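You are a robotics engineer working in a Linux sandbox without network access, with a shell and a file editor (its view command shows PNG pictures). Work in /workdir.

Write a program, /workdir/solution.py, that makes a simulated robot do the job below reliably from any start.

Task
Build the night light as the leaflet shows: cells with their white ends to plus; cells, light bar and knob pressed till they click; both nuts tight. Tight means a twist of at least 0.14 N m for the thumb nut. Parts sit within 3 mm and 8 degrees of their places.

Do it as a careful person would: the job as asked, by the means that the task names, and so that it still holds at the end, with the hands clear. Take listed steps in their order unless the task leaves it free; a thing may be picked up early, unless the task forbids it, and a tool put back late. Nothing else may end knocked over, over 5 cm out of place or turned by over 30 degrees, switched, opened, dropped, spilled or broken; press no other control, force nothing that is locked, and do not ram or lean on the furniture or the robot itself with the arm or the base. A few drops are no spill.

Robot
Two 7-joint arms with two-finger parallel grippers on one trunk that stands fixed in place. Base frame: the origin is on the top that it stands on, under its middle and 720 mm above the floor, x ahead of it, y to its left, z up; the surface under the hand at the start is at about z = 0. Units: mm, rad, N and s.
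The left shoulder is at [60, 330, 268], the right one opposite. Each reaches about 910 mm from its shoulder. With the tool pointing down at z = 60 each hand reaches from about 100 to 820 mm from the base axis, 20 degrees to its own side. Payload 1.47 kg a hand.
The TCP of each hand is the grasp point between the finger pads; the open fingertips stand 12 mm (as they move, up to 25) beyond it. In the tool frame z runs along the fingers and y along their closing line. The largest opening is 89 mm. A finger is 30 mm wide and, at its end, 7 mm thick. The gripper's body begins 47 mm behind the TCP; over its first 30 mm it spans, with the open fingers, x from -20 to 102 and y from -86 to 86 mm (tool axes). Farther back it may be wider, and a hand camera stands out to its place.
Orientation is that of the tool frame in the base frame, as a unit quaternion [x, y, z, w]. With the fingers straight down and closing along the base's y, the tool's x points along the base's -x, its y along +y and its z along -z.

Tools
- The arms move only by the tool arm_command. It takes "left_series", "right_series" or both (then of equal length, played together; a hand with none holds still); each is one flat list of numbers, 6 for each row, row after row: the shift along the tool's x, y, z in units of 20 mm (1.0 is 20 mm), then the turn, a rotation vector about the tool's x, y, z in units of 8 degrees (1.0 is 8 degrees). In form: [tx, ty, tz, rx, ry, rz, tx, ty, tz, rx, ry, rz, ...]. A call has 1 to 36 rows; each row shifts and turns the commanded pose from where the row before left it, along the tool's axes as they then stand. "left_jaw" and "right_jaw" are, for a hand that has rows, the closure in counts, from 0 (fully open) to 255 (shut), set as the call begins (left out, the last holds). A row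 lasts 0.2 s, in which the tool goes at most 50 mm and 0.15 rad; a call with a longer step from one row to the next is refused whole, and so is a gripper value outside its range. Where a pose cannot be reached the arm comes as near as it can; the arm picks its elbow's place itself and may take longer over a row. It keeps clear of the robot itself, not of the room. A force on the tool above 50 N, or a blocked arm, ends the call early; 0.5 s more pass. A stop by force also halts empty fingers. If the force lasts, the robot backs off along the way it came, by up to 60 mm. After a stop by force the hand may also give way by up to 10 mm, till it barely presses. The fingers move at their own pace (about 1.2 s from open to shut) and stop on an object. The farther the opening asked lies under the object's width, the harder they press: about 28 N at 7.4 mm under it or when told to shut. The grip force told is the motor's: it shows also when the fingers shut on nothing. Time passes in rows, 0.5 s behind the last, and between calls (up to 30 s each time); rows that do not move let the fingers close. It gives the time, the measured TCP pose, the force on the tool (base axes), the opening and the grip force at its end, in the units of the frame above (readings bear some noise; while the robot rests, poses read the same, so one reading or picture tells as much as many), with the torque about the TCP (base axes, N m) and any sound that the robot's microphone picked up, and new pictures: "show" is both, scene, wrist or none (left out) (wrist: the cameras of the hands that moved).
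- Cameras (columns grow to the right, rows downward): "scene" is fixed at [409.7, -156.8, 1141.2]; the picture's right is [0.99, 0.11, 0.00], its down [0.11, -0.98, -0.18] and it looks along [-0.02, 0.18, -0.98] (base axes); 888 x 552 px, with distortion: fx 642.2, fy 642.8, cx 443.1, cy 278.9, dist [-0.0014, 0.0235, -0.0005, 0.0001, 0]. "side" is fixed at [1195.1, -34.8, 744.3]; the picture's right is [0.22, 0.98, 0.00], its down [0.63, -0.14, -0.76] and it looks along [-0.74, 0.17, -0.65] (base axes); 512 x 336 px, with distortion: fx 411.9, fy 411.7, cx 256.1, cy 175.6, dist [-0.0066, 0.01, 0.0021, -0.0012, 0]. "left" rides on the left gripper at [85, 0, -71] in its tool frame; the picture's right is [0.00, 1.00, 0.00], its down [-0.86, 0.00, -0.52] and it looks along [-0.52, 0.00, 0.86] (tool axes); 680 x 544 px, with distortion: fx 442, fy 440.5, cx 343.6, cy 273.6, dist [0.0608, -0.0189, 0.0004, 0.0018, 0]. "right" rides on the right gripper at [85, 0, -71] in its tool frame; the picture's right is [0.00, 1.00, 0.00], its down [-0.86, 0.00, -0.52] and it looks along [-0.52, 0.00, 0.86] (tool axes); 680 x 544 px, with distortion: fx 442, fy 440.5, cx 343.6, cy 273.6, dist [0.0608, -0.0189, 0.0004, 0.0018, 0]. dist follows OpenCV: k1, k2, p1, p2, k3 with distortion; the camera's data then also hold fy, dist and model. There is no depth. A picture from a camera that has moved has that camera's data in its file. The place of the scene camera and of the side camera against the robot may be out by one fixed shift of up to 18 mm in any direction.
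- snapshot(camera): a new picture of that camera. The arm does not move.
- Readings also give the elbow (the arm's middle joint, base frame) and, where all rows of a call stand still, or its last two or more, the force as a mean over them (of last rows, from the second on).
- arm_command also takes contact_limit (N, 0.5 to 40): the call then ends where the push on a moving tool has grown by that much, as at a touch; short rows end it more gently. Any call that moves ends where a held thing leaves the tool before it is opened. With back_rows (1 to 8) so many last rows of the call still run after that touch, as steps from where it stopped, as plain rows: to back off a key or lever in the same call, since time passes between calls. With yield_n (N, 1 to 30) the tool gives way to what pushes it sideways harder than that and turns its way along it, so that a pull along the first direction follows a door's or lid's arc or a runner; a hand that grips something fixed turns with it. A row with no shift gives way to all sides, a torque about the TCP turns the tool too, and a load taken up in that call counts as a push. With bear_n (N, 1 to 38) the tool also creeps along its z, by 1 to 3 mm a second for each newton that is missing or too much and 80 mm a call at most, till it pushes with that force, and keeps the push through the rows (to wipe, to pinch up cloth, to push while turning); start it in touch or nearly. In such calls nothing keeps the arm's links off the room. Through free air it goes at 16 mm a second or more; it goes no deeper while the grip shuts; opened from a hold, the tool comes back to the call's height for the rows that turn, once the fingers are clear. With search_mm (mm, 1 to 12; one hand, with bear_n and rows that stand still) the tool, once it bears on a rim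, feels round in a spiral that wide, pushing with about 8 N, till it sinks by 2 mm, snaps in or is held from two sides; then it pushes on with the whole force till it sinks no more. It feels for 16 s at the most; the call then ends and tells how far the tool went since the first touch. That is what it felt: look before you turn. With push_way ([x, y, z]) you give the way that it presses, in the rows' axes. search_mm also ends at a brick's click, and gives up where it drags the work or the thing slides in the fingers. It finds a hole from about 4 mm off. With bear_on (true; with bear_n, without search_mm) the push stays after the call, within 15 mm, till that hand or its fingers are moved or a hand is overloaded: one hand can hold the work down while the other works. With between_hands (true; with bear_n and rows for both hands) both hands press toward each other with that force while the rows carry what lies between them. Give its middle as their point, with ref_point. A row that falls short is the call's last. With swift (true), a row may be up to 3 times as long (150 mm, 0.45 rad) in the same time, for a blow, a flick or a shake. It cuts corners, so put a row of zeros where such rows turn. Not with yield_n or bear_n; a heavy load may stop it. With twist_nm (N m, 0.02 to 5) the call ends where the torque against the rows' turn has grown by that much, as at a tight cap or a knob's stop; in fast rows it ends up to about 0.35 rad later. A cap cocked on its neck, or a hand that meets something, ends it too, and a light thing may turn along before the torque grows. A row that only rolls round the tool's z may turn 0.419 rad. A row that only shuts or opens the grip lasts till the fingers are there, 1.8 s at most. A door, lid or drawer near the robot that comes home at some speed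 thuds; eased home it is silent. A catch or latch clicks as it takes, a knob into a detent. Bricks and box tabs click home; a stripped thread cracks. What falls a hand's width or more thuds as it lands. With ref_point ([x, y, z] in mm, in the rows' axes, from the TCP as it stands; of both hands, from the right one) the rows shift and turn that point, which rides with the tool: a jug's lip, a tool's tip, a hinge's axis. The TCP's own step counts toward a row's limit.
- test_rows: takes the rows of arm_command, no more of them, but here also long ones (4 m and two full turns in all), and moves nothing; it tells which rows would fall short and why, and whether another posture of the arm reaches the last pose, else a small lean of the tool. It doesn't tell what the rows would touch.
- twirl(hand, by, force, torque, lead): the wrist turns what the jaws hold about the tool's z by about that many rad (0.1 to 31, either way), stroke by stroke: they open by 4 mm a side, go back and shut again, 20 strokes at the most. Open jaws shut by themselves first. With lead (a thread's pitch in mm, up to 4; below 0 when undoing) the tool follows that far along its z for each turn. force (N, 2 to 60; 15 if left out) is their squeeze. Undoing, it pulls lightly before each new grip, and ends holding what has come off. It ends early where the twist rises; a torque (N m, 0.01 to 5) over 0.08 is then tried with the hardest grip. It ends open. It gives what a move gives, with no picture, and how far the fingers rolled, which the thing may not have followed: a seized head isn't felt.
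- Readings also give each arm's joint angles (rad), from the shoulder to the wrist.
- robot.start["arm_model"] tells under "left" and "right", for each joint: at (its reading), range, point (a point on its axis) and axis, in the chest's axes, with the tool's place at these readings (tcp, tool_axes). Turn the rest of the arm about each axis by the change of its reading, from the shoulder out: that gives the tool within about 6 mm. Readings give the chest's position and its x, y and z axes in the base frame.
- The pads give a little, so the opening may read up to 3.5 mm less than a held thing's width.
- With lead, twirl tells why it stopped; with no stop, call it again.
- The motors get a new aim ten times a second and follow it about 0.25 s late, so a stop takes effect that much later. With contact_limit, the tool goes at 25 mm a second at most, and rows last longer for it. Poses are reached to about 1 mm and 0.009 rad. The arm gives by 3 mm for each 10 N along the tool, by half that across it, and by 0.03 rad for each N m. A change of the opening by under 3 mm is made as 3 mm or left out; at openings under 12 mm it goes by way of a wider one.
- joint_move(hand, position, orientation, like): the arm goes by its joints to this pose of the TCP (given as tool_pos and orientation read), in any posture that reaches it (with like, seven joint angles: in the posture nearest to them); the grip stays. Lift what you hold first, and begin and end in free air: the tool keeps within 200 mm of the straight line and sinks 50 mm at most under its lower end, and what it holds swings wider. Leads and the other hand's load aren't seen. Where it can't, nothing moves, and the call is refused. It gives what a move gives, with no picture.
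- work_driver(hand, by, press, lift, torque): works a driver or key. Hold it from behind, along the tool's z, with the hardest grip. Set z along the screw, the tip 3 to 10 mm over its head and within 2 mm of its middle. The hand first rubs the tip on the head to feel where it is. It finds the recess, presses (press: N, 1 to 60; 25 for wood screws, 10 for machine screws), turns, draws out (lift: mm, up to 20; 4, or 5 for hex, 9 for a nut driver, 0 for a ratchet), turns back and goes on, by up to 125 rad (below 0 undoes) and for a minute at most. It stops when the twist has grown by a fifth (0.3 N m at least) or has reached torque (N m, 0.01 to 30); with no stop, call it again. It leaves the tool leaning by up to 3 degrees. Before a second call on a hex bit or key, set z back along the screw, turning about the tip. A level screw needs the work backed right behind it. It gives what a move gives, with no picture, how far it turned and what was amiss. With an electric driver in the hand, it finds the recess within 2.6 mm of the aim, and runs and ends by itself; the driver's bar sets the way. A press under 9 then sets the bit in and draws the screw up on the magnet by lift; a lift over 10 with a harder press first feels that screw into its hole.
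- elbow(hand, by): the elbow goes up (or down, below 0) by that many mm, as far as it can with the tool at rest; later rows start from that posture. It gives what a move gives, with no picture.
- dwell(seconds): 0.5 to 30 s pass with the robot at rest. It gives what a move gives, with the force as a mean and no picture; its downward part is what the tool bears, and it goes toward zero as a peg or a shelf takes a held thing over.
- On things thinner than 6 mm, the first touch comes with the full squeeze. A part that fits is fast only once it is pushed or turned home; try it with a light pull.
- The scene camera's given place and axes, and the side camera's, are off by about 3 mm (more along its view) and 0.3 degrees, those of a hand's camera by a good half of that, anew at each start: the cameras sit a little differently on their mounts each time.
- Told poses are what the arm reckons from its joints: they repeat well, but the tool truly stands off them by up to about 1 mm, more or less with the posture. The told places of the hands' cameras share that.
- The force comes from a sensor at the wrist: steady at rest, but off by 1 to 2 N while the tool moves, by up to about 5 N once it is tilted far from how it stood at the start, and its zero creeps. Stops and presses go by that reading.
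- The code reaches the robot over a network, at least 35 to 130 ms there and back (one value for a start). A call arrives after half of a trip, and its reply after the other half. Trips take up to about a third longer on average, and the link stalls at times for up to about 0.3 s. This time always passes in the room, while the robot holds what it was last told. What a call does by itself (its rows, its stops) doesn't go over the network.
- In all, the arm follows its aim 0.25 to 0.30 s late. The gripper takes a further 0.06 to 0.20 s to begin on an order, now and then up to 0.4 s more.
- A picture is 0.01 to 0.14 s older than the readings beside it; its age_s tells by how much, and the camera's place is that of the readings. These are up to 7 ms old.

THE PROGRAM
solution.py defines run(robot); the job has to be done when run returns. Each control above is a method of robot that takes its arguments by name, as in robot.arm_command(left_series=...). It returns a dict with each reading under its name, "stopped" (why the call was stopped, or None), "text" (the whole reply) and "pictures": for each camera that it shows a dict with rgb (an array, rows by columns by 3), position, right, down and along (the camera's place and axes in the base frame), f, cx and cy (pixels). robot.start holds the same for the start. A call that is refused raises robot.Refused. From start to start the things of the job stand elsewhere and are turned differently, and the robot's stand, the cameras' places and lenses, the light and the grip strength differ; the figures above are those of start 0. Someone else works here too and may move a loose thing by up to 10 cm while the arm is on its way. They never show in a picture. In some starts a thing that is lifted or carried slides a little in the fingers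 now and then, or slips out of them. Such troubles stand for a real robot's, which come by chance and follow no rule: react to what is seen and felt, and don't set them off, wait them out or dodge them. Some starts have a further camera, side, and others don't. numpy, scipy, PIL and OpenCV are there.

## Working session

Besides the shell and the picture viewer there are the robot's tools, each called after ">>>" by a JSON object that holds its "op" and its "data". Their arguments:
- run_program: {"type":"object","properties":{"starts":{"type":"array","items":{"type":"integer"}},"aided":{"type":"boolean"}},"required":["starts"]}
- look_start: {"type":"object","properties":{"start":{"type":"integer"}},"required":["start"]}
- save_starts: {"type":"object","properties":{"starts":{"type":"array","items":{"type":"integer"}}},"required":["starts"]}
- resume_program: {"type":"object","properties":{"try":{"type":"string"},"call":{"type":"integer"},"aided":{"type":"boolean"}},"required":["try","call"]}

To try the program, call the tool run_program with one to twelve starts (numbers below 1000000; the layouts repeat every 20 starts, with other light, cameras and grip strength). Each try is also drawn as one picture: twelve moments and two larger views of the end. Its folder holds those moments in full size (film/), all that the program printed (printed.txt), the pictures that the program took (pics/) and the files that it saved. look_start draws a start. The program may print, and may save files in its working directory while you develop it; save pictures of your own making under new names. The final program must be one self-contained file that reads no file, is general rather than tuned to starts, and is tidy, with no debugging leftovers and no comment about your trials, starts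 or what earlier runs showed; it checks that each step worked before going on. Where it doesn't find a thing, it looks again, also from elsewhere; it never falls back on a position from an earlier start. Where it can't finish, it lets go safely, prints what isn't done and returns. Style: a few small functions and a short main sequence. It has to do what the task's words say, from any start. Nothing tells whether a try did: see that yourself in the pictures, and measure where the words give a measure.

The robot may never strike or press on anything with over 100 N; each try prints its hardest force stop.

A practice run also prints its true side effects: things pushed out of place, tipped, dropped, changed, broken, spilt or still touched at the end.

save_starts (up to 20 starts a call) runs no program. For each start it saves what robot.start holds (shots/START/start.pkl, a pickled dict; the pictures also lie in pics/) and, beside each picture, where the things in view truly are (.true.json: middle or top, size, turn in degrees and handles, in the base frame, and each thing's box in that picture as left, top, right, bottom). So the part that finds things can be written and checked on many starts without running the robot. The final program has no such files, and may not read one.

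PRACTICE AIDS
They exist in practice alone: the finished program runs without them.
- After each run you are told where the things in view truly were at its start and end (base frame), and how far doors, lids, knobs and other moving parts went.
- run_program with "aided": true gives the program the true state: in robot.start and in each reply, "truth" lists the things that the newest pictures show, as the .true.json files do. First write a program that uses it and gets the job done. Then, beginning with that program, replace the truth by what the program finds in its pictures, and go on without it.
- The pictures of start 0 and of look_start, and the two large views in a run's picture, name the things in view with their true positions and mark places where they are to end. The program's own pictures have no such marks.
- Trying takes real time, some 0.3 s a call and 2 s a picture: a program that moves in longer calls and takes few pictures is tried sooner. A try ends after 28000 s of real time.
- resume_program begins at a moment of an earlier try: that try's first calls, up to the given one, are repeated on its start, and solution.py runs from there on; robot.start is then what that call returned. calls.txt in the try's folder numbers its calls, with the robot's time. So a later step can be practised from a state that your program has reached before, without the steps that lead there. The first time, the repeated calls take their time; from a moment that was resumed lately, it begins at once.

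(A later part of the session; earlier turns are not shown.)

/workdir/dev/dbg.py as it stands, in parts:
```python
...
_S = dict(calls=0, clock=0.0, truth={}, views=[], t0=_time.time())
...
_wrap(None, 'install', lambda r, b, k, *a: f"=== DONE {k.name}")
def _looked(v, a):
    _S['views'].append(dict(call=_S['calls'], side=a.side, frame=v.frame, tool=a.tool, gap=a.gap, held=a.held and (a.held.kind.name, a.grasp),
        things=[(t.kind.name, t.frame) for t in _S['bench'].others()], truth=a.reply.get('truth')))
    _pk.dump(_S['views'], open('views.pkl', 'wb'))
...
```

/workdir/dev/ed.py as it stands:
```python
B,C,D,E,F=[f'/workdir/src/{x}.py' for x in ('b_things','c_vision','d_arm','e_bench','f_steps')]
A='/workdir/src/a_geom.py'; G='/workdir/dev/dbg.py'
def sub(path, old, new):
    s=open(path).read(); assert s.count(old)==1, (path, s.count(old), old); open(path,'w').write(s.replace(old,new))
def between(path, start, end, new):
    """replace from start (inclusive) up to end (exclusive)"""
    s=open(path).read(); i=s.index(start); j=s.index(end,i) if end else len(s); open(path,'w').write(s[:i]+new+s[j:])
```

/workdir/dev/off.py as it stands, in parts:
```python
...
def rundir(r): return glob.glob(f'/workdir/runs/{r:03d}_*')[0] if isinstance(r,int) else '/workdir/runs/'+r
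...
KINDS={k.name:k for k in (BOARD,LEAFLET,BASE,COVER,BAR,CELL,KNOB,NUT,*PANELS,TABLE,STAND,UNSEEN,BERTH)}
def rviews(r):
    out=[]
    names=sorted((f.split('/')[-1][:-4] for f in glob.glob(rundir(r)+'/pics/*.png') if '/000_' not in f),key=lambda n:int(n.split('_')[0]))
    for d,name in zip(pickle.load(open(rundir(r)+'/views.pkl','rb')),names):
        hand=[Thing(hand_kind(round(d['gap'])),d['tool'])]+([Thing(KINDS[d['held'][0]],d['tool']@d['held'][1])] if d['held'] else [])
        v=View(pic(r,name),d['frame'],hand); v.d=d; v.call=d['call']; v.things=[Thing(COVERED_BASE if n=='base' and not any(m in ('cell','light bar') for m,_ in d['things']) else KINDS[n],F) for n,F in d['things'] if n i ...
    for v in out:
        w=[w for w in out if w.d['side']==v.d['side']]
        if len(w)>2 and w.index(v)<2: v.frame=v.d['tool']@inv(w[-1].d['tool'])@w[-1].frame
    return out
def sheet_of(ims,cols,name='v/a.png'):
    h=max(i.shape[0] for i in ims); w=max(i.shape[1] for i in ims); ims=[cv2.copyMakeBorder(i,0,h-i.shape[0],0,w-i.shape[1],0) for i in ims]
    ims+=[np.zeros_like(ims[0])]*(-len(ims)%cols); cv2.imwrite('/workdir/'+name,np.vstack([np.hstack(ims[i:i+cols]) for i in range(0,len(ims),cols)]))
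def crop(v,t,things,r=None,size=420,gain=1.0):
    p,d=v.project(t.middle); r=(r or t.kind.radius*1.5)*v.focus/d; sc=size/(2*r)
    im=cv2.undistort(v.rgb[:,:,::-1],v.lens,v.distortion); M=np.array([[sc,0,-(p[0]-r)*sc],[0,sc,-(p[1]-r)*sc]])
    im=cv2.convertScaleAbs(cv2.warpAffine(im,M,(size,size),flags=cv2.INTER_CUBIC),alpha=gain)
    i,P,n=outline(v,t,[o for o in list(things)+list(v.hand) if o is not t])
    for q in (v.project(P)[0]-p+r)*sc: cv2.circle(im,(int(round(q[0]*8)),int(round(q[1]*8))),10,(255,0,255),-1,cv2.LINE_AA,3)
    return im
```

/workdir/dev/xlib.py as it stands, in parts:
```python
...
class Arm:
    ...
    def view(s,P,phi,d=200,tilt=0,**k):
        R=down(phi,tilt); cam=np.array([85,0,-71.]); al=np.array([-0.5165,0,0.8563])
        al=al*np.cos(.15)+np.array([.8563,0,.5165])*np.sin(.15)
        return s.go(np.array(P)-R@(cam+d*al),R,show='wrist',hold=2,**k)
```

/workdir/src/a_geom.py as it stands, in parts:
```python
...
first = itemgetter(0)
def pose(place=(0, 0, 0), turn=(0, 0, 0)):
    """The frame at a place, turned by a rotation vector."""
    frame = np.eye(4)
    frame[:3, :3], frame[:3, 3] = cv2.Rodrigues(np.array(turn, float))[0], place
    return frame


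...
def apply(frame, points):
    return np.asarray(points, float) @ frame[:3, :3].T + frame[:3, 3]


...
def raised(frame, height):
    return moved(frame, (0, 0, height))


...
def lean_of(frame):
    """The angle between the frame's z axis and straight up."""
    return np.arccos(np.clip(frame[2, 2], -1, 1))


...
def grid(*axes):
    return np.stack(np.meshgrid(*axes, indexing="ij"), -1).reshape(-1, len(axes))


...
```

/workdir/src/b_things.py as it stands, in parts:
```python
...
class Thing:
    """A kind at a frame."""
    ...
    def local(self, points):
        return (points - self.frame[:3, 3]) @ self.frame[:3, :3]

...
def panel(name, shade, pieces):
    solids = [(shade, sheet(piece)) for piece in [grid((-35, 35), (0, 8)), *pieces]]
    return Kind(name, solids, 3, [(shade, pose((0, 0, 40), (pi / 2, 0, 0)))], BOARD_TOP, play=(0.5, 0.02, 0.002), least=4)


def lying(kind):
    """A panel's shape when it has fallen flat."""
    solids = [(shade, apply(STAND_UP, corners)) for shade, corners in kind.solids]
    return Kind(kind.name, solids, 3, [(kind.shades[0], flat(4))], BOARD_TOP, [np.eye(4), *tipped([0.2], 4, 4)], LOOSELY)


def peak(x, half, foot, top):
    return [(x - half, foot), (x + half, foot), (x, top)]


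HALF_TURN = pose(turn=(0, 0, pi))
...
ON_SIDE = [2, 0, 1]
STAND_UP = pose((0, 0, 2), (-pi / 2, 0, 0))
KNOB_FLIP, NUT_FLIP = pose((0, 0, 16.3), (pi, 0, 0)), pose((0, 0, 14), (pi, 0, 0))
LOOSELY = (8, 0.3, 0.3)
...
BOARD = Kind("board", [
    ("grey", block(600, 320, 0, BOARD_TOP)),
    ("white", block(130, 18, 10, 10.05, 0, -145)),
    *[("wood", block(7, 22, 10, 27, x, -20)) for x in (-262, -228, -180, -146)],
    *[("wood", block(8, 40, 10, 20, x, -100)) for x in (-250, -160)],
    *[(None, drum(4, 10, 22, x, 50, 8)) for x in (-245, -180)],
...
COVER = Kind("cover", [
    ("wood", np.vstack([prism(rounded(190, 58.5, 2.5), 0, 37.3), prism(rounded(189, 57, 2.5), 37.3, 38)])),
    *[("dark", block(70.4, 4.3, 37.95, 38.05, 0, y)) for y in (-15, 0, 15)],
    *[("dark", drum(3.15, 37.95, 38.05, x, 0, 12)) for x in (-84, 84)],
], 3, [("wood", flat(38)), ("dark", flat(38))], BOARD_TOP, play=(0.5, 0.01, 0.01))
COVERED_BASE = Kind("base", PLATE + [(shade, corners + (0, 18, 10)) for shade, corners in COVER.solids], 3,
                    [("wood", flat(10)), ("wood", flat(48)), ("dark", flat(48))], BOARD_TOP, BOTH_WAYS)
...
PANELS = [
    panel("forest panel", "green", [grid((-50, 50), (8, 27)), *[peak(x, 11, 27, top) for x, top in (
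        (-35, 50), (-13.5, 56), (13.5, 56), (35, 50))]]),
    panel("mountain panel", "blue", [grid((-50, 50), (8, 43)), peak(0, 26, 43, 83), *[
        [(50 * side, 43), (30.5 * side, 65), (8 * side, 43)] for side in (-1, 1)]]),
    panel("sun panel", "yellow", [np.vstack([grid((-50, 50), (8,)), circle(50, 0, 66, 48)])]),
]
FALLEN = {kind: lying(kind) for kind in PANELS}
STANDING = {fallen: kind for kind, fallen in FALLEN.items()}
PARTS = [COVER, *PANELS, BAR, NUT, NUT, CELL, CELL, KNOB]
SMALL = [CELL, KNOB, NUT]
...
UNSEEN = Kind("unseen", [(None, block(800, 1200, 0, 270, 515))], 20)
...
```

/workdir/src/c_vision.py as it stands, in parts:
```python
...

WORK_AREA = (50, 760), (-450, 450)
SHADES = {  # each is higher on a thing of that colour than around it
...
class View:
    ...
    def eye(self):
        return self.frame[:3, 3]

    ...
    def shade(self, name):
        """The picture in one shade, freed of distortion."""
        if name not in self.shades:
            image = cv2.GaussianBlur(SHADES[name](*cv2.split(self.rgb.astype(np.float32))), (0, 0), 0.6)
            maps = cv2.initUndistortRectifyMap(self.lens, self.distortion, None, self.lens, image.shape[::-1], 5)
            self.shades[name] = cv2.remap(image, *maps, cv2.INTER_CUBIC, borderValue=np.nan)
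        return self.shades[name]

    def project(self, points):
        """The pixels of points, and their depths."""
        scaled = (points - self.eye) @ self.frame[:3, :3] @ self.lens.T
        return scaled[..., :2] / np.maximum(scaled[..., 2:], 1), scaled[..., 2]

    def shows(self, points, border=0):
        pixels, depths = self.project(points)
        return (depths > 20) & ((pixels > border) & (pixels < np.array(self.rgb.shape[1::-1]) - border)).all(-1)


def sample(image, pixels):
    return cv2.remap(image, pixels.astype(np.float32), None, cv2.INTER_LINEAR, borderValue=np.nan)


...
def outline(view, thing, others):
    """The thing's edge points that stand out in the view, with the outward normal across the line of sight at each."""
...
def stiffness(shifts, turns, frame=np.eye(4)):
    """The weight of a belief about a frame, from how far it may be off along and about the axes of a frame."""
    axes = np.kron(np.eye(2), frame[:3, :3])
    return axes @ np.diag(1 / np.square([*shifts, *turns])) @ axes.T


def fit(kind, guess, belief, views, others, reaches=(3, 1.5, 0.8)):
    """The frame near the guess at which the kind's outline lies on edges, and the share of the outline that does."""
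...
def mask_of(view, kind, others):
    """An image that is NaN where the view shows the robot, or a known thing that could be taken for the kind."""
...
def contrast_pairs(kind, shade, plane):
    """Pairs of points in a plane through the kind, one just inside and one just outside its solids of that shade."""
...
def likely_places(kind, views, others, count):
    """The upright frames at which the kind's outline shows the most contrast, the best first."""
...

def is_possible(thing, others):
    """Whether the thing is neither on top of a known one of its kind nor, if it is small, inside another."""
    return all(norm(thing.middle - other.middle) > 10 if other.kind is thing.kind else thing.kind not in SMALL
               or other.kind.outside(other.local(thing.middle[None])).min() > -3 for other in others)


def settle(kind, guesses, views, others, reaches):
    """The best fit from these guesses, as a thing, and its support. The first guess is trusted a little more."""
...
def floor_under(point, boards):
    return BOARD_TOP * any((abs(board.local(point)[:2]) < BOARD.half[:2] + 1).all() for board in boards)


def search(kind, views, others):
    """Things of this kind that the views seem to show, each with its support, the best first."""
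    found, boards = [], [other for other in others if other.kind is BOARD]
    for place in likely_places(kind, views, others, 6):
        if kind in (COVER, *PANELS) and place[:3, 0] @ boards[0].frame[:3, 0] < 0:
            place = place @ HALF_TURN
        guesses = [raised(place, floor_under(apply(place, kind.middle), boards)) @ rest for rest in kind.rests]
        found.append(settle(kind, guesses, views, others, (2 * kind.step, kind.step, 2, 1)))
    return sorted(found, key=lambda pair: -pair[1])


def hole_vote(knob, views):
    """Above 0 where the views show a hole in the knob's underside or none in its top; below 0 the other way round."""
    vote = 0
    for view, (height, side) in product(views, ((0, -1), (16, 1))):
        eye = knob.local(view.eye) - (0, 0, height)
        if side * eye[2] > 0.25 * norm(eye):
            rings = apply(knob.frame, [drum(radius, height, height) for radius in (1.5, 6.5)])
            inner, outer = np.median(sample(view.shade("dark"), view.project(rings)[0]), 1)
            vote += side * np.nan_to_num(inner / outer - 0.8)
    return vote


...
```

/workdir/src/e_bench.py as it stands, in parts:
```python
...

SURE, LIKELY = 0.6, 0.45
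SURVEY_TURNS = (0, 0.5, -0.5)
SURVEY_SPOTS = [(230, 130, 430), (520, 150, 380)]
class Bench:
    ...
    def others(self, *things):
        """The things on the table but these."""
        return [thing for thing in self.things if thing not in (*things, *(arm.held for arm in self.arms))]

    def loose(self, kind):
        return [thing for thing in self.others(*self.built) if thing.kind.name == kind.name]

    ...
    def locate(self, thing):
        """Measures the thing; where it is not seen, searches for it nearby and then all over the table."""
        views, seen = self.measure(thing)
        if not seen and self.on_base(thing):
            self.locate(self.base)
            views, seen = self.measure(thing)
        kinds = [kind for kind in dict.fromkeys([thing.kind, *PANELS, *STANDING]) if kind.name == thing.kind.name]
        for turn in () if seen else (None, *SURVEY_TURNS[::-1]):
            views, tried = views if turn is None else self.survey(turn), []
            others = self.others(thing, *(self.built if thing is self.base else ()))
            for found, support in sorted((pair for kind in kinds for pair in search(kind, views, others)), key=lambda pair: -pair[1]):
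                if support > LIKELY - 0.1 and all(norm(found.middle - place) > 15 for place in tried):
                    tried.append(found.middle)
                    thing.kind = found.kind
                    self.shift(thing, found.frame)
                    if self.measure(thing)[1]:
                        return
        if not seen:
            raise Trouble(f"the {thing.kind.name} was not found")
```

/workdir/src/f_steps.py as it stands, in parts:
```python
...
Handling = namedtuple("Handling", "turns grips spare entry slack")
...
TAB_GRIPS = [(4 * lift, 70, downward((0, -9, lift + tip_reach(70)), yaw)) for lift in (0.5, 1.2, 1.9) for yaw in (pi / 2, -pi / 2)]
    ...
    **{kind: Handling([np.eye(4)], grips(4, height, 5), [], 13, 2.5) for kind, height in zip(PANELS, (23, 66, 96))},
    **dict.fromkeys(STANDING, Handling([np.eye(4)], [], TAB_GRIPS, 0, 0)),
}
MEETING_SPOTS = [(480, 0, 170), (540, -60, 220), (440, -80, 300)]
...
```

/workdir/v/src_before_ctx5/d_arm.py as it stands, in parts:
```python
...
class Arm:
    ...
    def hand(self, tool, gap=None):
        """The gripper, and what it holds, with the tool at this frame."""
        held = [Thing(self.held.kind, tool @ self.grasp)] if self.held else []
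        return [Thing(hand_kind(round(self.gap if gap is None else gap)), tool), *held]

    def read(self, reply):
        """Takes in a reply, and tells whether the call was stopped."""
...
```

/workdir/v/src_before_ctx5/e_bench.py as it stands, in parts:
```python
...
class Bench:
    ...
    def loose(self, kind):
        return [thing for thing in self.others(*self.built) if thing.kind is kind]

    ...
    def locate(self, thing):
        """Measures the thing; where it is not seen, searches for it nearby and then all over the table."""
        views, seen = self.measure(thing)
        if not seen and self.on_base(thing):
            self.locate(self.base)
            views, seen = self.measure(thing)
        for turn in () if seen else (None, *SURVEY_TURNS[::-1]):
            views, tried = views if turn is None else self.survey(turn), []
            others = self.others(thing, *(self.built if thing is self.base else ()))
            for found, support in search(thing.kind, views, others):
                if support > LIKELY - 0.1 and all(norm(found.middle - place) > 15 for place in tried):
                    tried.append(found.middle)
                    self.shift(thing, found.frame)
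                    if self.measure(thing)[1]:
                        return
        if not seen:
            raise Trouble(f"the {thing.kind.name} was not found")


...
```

```bash
cd /workdir; cat > dev/r9.py <<'EOF'
from off import *
# r9.py kind cols RUN:call ... : overlays round a kind, pose from the following view
name,cols=sys.argv[1],int(sys.argv[2]); ims=[]
for a in sys.argv[3:]:
    r,calls=a.split(':'); vs=rviews(r)
    for c in map(int,calls.split(',')):
        i=int(np.argmin([abs(v.call-c) for v in vs])); v=vs[i]; T=vs[min(i+1,len(vs)-1)].things
        t=min([t for t in T+v.hand[1:] if name in t.kind.name],key=lambda t:norm(v.project(t.middle)[0]-(340,270)))
        ims.append(crop(v,t,T,t.kind.radius*1.4+15,1400//cols,1.1)); cv2.putText(ims[-1],f"{r[9:]}#{v.call}",(2,12),0,.45,(0,0,255))
sheet_of(ims,cols)
EOF
PYTHONPATH=dev python - <<'EOF'
from ed import *
sub(G,"things=[(t.kind.name, t.frame) for t in _S['bench'].others()]","things=[(_kn(t.kind), t.frame) for t in _S['bench'].others()]")
sub(G,"held=a.held and (a.held.kind.name, a.grasp)","held=a.held and (_kn(a.held.kind), a.grasp)")
sub(G,"def _looked(v, a):","def _kn(k): return k.name + ('/f' if k in STANDING else '/c' if k is COVERED_BASE else '')\ndef _looked(v, a):")
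sub('/workdir/dev/off.py',"def rviews(r):","KINDS.update({k.name+'/f':k for k in STANDING}); KINDS['base/c']=COVERED_BASE\ndef rviews(r):")
EOF
for s in 101 102 105 107 109; do echo == $s; grep -A14 "DRILL" runs/017_start$s/log.txt | grep -v "  go \|refit board\|refit base" | tail -9 | cut -c1-170; done
```

```text
== 101
#70 139s !!! TROUBLE DRILL dropped forest panel at [565 224 147]
#74 145s   refit light bar n2 0.72 [551.3 -51.0 21.7] yaw -18.3 lean 1.8 | d [0.3 -0.0 0.7] yaw 162 tilt 1
#78 151s   refit forest panel n2 0.12 [565.8 225.2 35.3] yaw 89.4 lean 0.9 | d [-15.2 -6.8 23.3] yaw 116 tilt 90
#78 151s search forest panel 0.29 [566.8 220.1 37.8] yaw 115.8 lean 0.2 | d [-14.2 -11.9 25.8] yaw 116 tilt 90
#78 151s search forest panel 0.50 [581.8 232.8 11.5] yaw -64.1 lean 2.5 | d [0.8 0.8 -0.5] yaw 116 tilt 90
== 102
#67 128s !!! TROUBLE DRILL dropped forest panel at [516 18 145]
#75 139s   refit forest panel n2 0.31 [515.7 21.6 35.3] yaw 45.6 lean 9.5 | d [18.7 2.6 -10.7] yaw 46 tilt 22
== 105
#64 129s !!! TROUBLE DRILL dropped forest panel at [572 151 146]
#72 142s   refit forest panel n2 0.41 [565.3 152.3 35.7] yaw 89.9 lean 2.8 | d [-0.7 14.3 -2.3] yaw 91 tilt 1
#72 142s search forest panel 0.70 [565.7 138.0 37.6] yaw 90.4 lean 1.3 | d [-0.3 0.0 -0.4] yaw 91 tilt 1
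#72 142s search forest panel 0.45 [543.4 129.9 1.9] yaw 103.6 lean 29.5 | d [-22.6 -8.1 -36.1] yaw 91 tilt 1
--
#120 221s !!! TROUBLE DRILL dropped mountain panel at [511 62 208]
#128 233s   refit mountain panel n2 0.08 [512.4 66.8 52.8] yaw 90.9 lean 0.3 | d [103.4 12.8 40.8] yaw 60 tilt 90
== 107
#78 147s   refit forest panel n2 0.47 [564.2 123.4 38.7] yaw 88.6 lean 9.5 | d [-0.8 -0.6 -4.3] yaw 90 tilt 10
#78 147s seat? forest panel inf miss [46.8 122.8 -39.1]
#78 147s plan forest panel direct 1.4 left gap 17 grip [-0.0 -0.0 42.9] z [0.00 0.00 -1.00] tool z [-0.06 -0.15 -0.99]
#85 158s    reach err [0.1 -0.4 -0.1] l [566.7 130.5 78.8] gap 16.8 F [0.0 0.0 0.0] Mz -0.01
--
#158 266s !!! TROUBLE DRILL dropped mountain panel at [509 54 209]
#162 272s   refit light bar n2 0.68 [614.5 -154.4 18.4] yaw -86.5 lean 26.2 | d [0.5 0.6 0.4] yaw -86 tilt 27
#166 277s   refit mountain panel n2 0.04 [509.3 53.5 51.5] yaw 94.4 lean 0.3 | d [107.3 24.5 39.5] yaw 44 tilt 90
#170 283s   refit light bar n2 0.58 [614.2 -154.8 18.6] yaw -87.0 lean 25.9 | d [0.2 0.2 0.6] yaw -86 tilt 27
== 109
#67 135s   refit forest panel n2 0.26 [566.2 122.3 43.0] yaw 86.9 lean 7.4 | d [2.2 -5.7 -0.0] yaw 90 tilt 9
#67 135s search forest panel 0.50 [564.1 127.5 40.0] yaw 88.5 lean 8.6 | d [0.1 -0.5 -3.0] yaw 90 tilt 9
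#67 135s search forest panel 0.45 [428.3 233.4 21.2] yaw -35.4 lean 7.6 | d [-135.7 105.4 -21.8] yaw 90 tilt 9
--
#115 208s !!! TROUBLE DRILL dropped mountain panel at [513 99 188]
#119 215s   refit light bar n2 0.66 [627.6 -160.4 17.7] yaw -78.4 lean 22.4 | d [0.6 -0.4 0.7] yaw -78 tilt 22
#123 222s   refit mountain panel n2 0.04 [507.6 100.9 53.1] yaw 91.2 lean 0.4 | d [-4.4 -148.1 6.1] yaw -90 tilt 151
#123 222s search mountain panel 0.49 [512.6 223.7 58.3] yaw 89.6 lean 4.2 | d [0.6 -25.3 11.3] yaw -90 tilt 151
#123 222s search mountain panel 0.47 [474.2 293.3 7.6] yaw 88.9 lean 10.1 | d [-37.8 44.3 -39.4] yaw -90 tilt 151
```

```bash
cd /workdir; python - <<'EOF'
import cv2,glob,numpy as np
ims=[]
for s,k in ((101,-2),(102,-4),(105,-2),(107,-2),(109,-2),(109,-3)):
    f=sorted(glob.glob(f'runs/017_start{s}/pics/*.png'),key=lambda n:int(n.split('/')[-1].split('_')[0]))[k]
    ims.append(cv2.resize(cv2.imread(f),(476,381)))
cv2.imwrite('v/a.png',np.vstack([np.hstack(ims[:3]),np.hstack(ims[3:])]))
EOF
```

```text
(no output)
```

View /workdir/v/a.png

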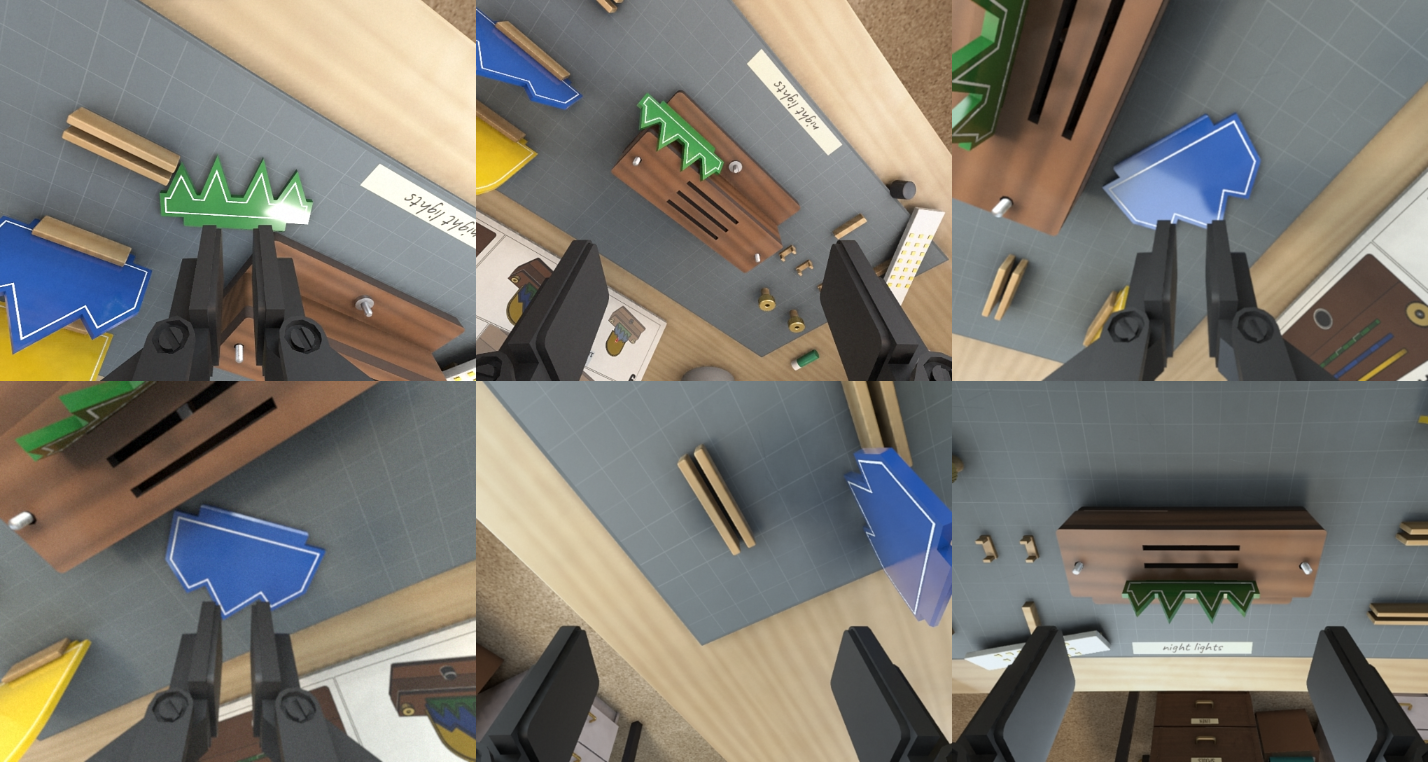

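```bash
cd /workdir; cat > dev/k2.py <<'EOF'
from off import *
ims=[]
for name in ('forest','mountain','sun'):
  for sgn in (1,-1):
    best=(0,)
    for r in ('017_start103','017_start109','015_start62','015_start66'):
        for v in rviews(r)[4:]:
            for t in v.things:
                if name in t.kind.name and lean_of(t.frame)<.05 and v.shows(t.middle,90) and norm(v.eye-t.middle)<330:
                    e=t.local(v.eye)-t.kind.middle; s=sgn*e[1]/norm(e)*np.sign(t.frame[0,0]+t.frame[1,0])
                    if s>best[0]: best=(s,v,t)
    if best[0]: ims.append(crop(best[1],Thing(UNSEEN,pose(best[2].middle-UNSEEN.middle)),[],75,300,1.2)) if 0 else None
    if best[0]:
        v,t=best[1:]; p,d=v.project(t.middle); R=75*v.focus/d; sc=300/(2*R)
        ims.append(cv2.warpAffine(v.rgb[:,:,::-1],np.array([[sc,0,-(p[0]-R)*sc],[0,sc,-(p[1]-R)*sc]]),(300,300))); cv2.putText(ims[-1],f'{name} {sgn}',(2,14),0,.5,(0,0,255))
sheet_of(ims,3)
EOF
python dev/k2.py
```

```text
(no output)
```

View /workdir/v/a.png

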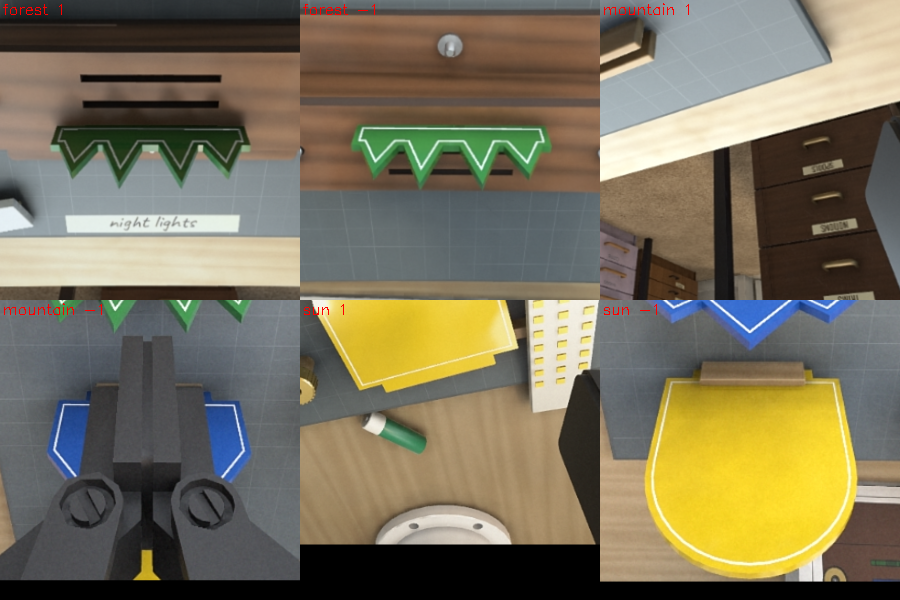

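```bash
cd /workdir; PYTHONPATH=dev python - <<'EOF'
from ed import *
between(B,'def lying(','def peak(','')
sub(B,'''FALLEN = {kind: lying(kind) for kind in PANELS}
STANDING = {fallen: kind for kind, fallen in FALLEN.items()}
''','')
sub(B,'STAND_UP = pose((0, 0, 2), (-pi / 2, 0, 0))\n','')
sub(C,'def is_possible(','''def tumbled(kind, places, views, others):
    """The frame near these places, turned any way, in which a flat kind shows the most contrast along its outline."""
    (shade, plane), dice, count = kind.slices[0], np.random.default_rng(0), 3000
    images = [view.shade(shade) + mask_of(view, kind, others) for view in views]
    inner, outer = (contrast_pairs(kind, shade, plane) - kind.middle).transpose(1, 0, 2)
    turns = Rotation.random(count, random_state=0)
    middles = np.resize([apply(place, kind.middle) for place in places], (count, 3))
    for spread in np.geomspace(1, 0.04, 14):
        turns = Rotation.from_rotvec(dice.normal(0, 0.4 * spread, (count, 3))) * turns
        middles = middles + dice.normal(0, 20 * spread, (count, 3))
        pairs = np.vstack([inner * (1 - spread * dice.random((len(inner), 1))), outer + 2 * spread * (outer - inner)])
        points = middles[:, None] + pairs @ turns.as_matrix().transpose(0, 2, 1)
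        seen = np.array([np.split(sample(image, view.project(points)[0]), 2, 1) for view, image in zip(views, images)])
        scores = np.nan_to_num(seen[:, 0] - seen[:, 1]).clip(-40, 40).mean((0, 2)) + points[..., 2].min(1).clip(max=0)
        best = np.resize(np.argsort(-scores)[:int(30 + 300 * spread)], count)
        turns, middles = turns[best], middles[best]
    return pose(middles[0], turns[0].as_rotvec()) @ pose(-kind.middle)


def is_possible(''')
between(C,'def search(','def hole_vote(','''def search(kind, views, others):
    """Things of this kind that the views seem to show, each with its support, the best first."""
    found, boards = [], [other for other in others if other.kind is BOARD]
    places, reaches = likely_places(kind, views, others, 6), (2 * kind.step, kind.step, 2, 1)
    for place in places:
        if kind in (COVER, *PANELS) and place[:3, 0] @ boards[0].frame[:3, 0] < 0:
            place = place @ HALF_TURN
        guesses = [raised(place, floor_under(apply(place, kind.middle), boards)) @ rest for rest in kind.rests]
        found.append(settle(kind, guesses, views, others, reaches))
    if kind in PANELS and max(support for _, support in found) < SURE:
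        found.append(settle(kind, [tumbled(kind, places, views, others)], views, others, reaches))
    return sorted(found, key=lambda pair: -pair[1])


''')
sub(E,'SURE, LIKELY = 0.6, 0.45\n','')
sub(C,'WORK_AREA =','SURE, LIKELY = 0.6, 0.45\nWORK_AREA =')
sub(E,'if thing.kind.name == kind.name]','if thing.kind is kind]')
sub(E,'''        kinds = [kind for kind in dict.fromkeys([thing.kind, *PANELS, *STANDING]) if kind.name == thing.kind.name]
''','')
sub(E,'sorted((pair for kind in kinds for pair in search(kind, views, others)), key=lambda pair: -pair[1])','search(thing.kind, views, others)')
sub(E,'''                    thing.kind = found.kind
''','')
sub(F,'''    **dict.fromkeys(STANDING, Handling([np.eye(4)], [], TAB_GRIPS, 0, 0)),
''','')
sub(G,"'/f' if k in STANDING else ","")
sub('/workdir/dev/off.py',"KINDS.update({k.name+'/f':k for k in STANDING}); ","")
EOF
cat > dev/k3.py <<'EOF'
from off import *
# tumble test: after each drop, the two close views at the drop place, and survey views
ims=[]
for r in sys.argv[1:]:
    vs=rviews(r); log=open(rundir(r)+'/log.txt').read()
    for call,name in re.findall(r'#(\d+) \d+s search (\w+ panel)',log)[3:]:
        if (r,call) in globals().setdefault('done',set()): continue
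        done.add((r,call)); call=int(call); kind=KINDS[name]
        i=max(n for n,v in enumerate(vs) if v.call<=call); views=vs[i-1:i+1] if vs[i].eye[2]<400 else vs[i-3:i+1]
        others=[t for t in views[-1].things if t.kind is not kind]
        t0=time.time(); places=likely_places(kind,views,others,6); F=tumbled(kind,places,views,others); t1=time.time()-t0
        th,s=settle(kind,[F],views,others,(6,3,2,1))
        tr=[t for v in vs[i:i+3] for t in v.d['truth'] if name in t['name']]
        print(r,call,name,len(views),f'{t1:.1f}s',f'{s:.2f}',np.round(apply(F,kind.middle)-th.middle),round(np.degrees(lean_of(th.frame))),tr and (np.round(th.middle-tr[0]['centre'],1),tr[0]['tilt']),flush=True)
EOF
python dev/k3.py 017_start101 017_start102 017_start103 017_start105 017_start107 017_start109
```

```text
017_start101 78 forest panel 2 0.7s 0.42 [-0. -0. -0.] 91 (array([ 0.8,  1. , -0.7]), 90)
017_start102 83 forest panel 2 0.6s 0.46 [0. 2. 1.] 21 (array([12.6, 14.3, -0. ]), 22)
017_start102 100 forest panel 4 0.9s 0.62 [-0. -0. -0.] 27 (array([-0.1,  0.5,  1.5]), 22)
017_start103 68 forest panel 2 0.6s 0.50 [-0.  0. -0.] 99 (array([ 1.5,  1. , -0.2]), 94)
017_start103 155 mountain panel 2 0.6s 0.13 [-0.  3.  0.] 116 (array([-201.6, -145.8,  -13. ]), 0)
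017_start103 169 mountain panel 4 0.9s 0.25 [ 1.  5. -0.] 121 (array([-220.8,  -45.4,   19.7]), 0)
017_start103 223 sun panel 2 0.7s 0.21 [2. 1. 2.] 64 (array([178.1, 185. ,   8. ]), 90)
017_start103 248 sun panel 4 1.1s 0.85 [ 0. -0. -8.] 90 (array([1. , 1. , 1.2]), 90)
017_start105 72 forest panel 2 0.6s 0.16 [1. 0. 0.] 122 (array([ 5.3, -2.1, 10.8]), 1)
017_start105 136 mountain panel 2 0.6s 0.72 [ 5.  6. 13.] 91 (array([1.4, 1.6, 3.3]), 90)
017_start107 174 mountain panel 2 0.6s 0.68 [ 1. -2.  4.] 89 (array([-0.6,  0.9, -0.2]), 90)
017_start109 67 forest panel 2 0.6s 0.25 [0. 3. 3.] 133 (array([-0.1, -0.6, -2.7]), 9)
017_start109 123 mountain panel 2 0.6s 0.15 [3. 0. 0.] 62 (array([-32. , -25.6,  17.5]), 151)
017_start109 144 mountain panel 4 0.9s 0.74 [1. 2. 3.] 151 (array([ 0.9, -0.9, -1.4]), 151)
017_start109 156 mountain panel 4 1.0s 0.29 [ 1.  1. -0.] 92 (array([ 96.5,   1. , -34.3]), 151)
```

```bash
cd /workdir; cat > dev/k4.py <<'EOF'
from off import *
ims=[]
for a in sys.argv[1:]:
    r,call,name=a.split(':'); vs=rviews(r); call=int(call); kind=KINDS[name+' panel']
    i=max(n for n,v in enumerate(vs) if v.call<=call); views=vs[i-1:i+1] if vs[i].eye[2]<400 else vs[i-3:i+1]
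    others=[t for t in views[-1].things if t.kind is not kind]
    th,s=search(kind,views,others)[0]; print(a,s)
    for v in views[:2]:
        im=crop(v,th,others,75,350,1.1); ims.append(im)
sheet_of(ims,4)
EOF
python dev/k4.py 017_start101:78:forest 017_start102:83:forest 017_start103:68:forest 017_start109:67:forest
```

```text
017_start101:78:forest 0.42167814215042343
017_start102:83:forest 0.4582130240890367
017_start103:68:forest 0.5049408260641624
017_start109:67:forest 0.49452667802913514
```

View /workdir/v/a.png

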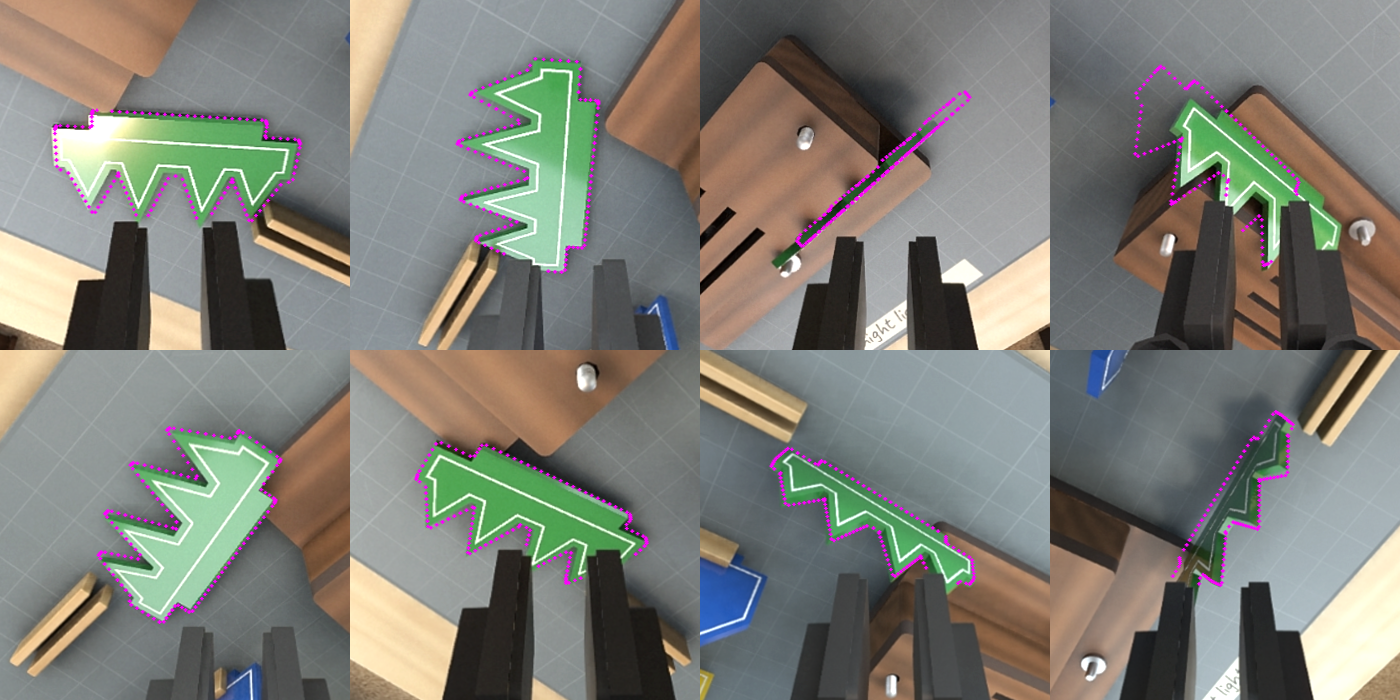

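```bash
cd /workdir; cat > dev/k5.py <<'EOF'
from off import *
ims=[]
for a in sys.argv[1:]:
    r,call,name,k=a.split(':'); vs=rviews(r); call=int(call); kind=KINDS[name+' panel']
    i=max(n for n,v in enumerate(vs) if v.call<=call); views=vs[i-1:i+1]
    others=[t for t in views[-1].things if t.kind is not kind]
    th,s=search(kind,views,others)[0]; print(a,s); v=views[int(k)]; y=2*np.sign(th.local(v.eye)[1]); S=6; H=int(kind.half[2]*2)+10
    P=grid(np.arange(H-5,-5,-1/S),[y],np.arange(-58,58,1/S))[:,::-1].reshape(H*S,116*S,3)
    im=sample(cv2.undistort(v.rgb[:,:,::-1],v.lens,v.distortion),v.project(apply(th.frame,P))[0]).copy()
    for c in kind.corners:
        q=cv2.convexHull(np.int32(np.column_stack([(c[:,0]+58)*S,(H-5-c[:,2])*S]))); cv2.polylines(im,[q],True,(255,0,255),1)
    ims.append(im)
sheet_of(ims,2)
EOF
python dev/k5.py 017_start101:78:forest:1 017_start103:68:forest:0 017_start105:136:mountain:1 017_start107:174:mountain:0
```

```text
017_start101:78:forest:1 0.42167814215042343
017_start103:68:forest:0 0.5049408260641624
017_start105:136:mountain:1 0.7188668004913025
017_start107:174:mountain:0 0.6813194699246446
```

View /workdir/v/a.png

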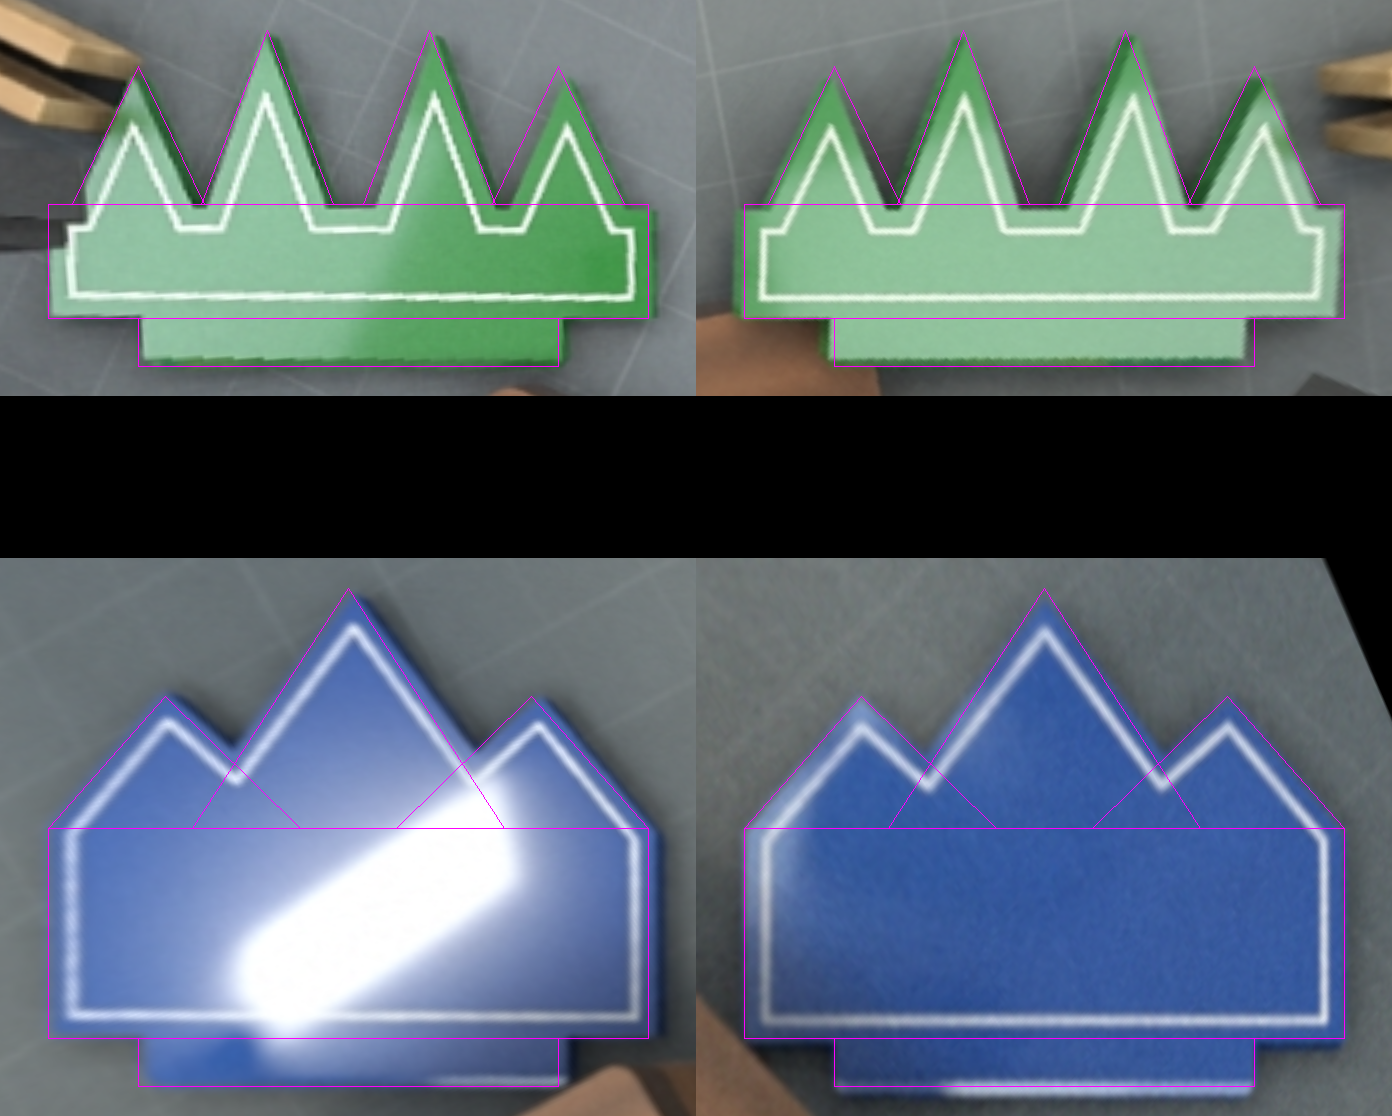

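```bash
cd /workdir; cat > dev/k6.py <<'EOF'
from off import *
def mk(name,p):
    if name=='forest': return panel("forest panel","green",[grid((-50,50),(8,p[0])),*[peak(s*x,h,p[0],t) for s in (-1,1) for x,h,t in (p[1:4],p[4:7])]])
    return panel("mountain panel","blue",[grid((-50,50),(8,p[0])),peak(0,p[1],p[0],p[2]),*[[(50*s,p[0]),(p[3]*s,p[4]),(p[5]*s,p[0])] for s in (-1,1)]])
for name,p,cases in (('forest',[26,36,10,50,14,10,56],['017_start101:78','017_start103:68','017_start109:67','017_start105:72','017_start101:55']),('mountain',[43,27,83,30.5,65,8],['017_start105:136','017_start107:174','017_start107:145','017_start105:108'])):
    data=[]
    for a in cases:
        r,call=a.split(':'); vs=rviews(r); kind=KINDS[name+' panel']
        i=max(n for n,v in enumerate(vs) if v.call<=int(call)); views=vs[i-1:i+1]; others=[t for t in views[-1].things if t.kind is not kind]
        th,s=search(kind,views,others)[0]; print(a,round(s,2))
        if s>.4: data.append((th.frame,views,others))
    def score(p):
        k=mk(name,p); return np.array([fit(k,F,stiffness((5,5,5),(.1,.1,.1)),v,o,(2,1.2,.8))[1] for F,v,o in data])
    p=np.array(p,float); best=score(p); print(best.round(2))
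    for step in (1,.5,.5):
        for n,s in product(range(len(p)),(-1,1)):
            q=p.copy(); q[n]+=s*step; c=score(q)
            if c.mean()>best.mean()+.002: p,best=q,c
    print(name,p,best.round(2))
EOF
python dev/k6.py
```

```text
017_start101:78 0.42
017_start103:68 0.5
017_start109:67 0.49
017_start105:72 0.7
017_start101:55 0.66
[0.58 0.73 0.65 0.79 0.83]
forest [26.  36.   9.5 48.  14.  10.  55. ] [0.7  0.86 0.67 0.79 0.84]
017_start105:136 0.72
017_start107:174 0.68
017_start107:145 0.79
017_start105:108 0.76
[0.75 0.7  0.83 0.78]
mountain [43.  28.5 82.  31.  65.   8. ] [0.8  0.74 0.87 0.78]
```

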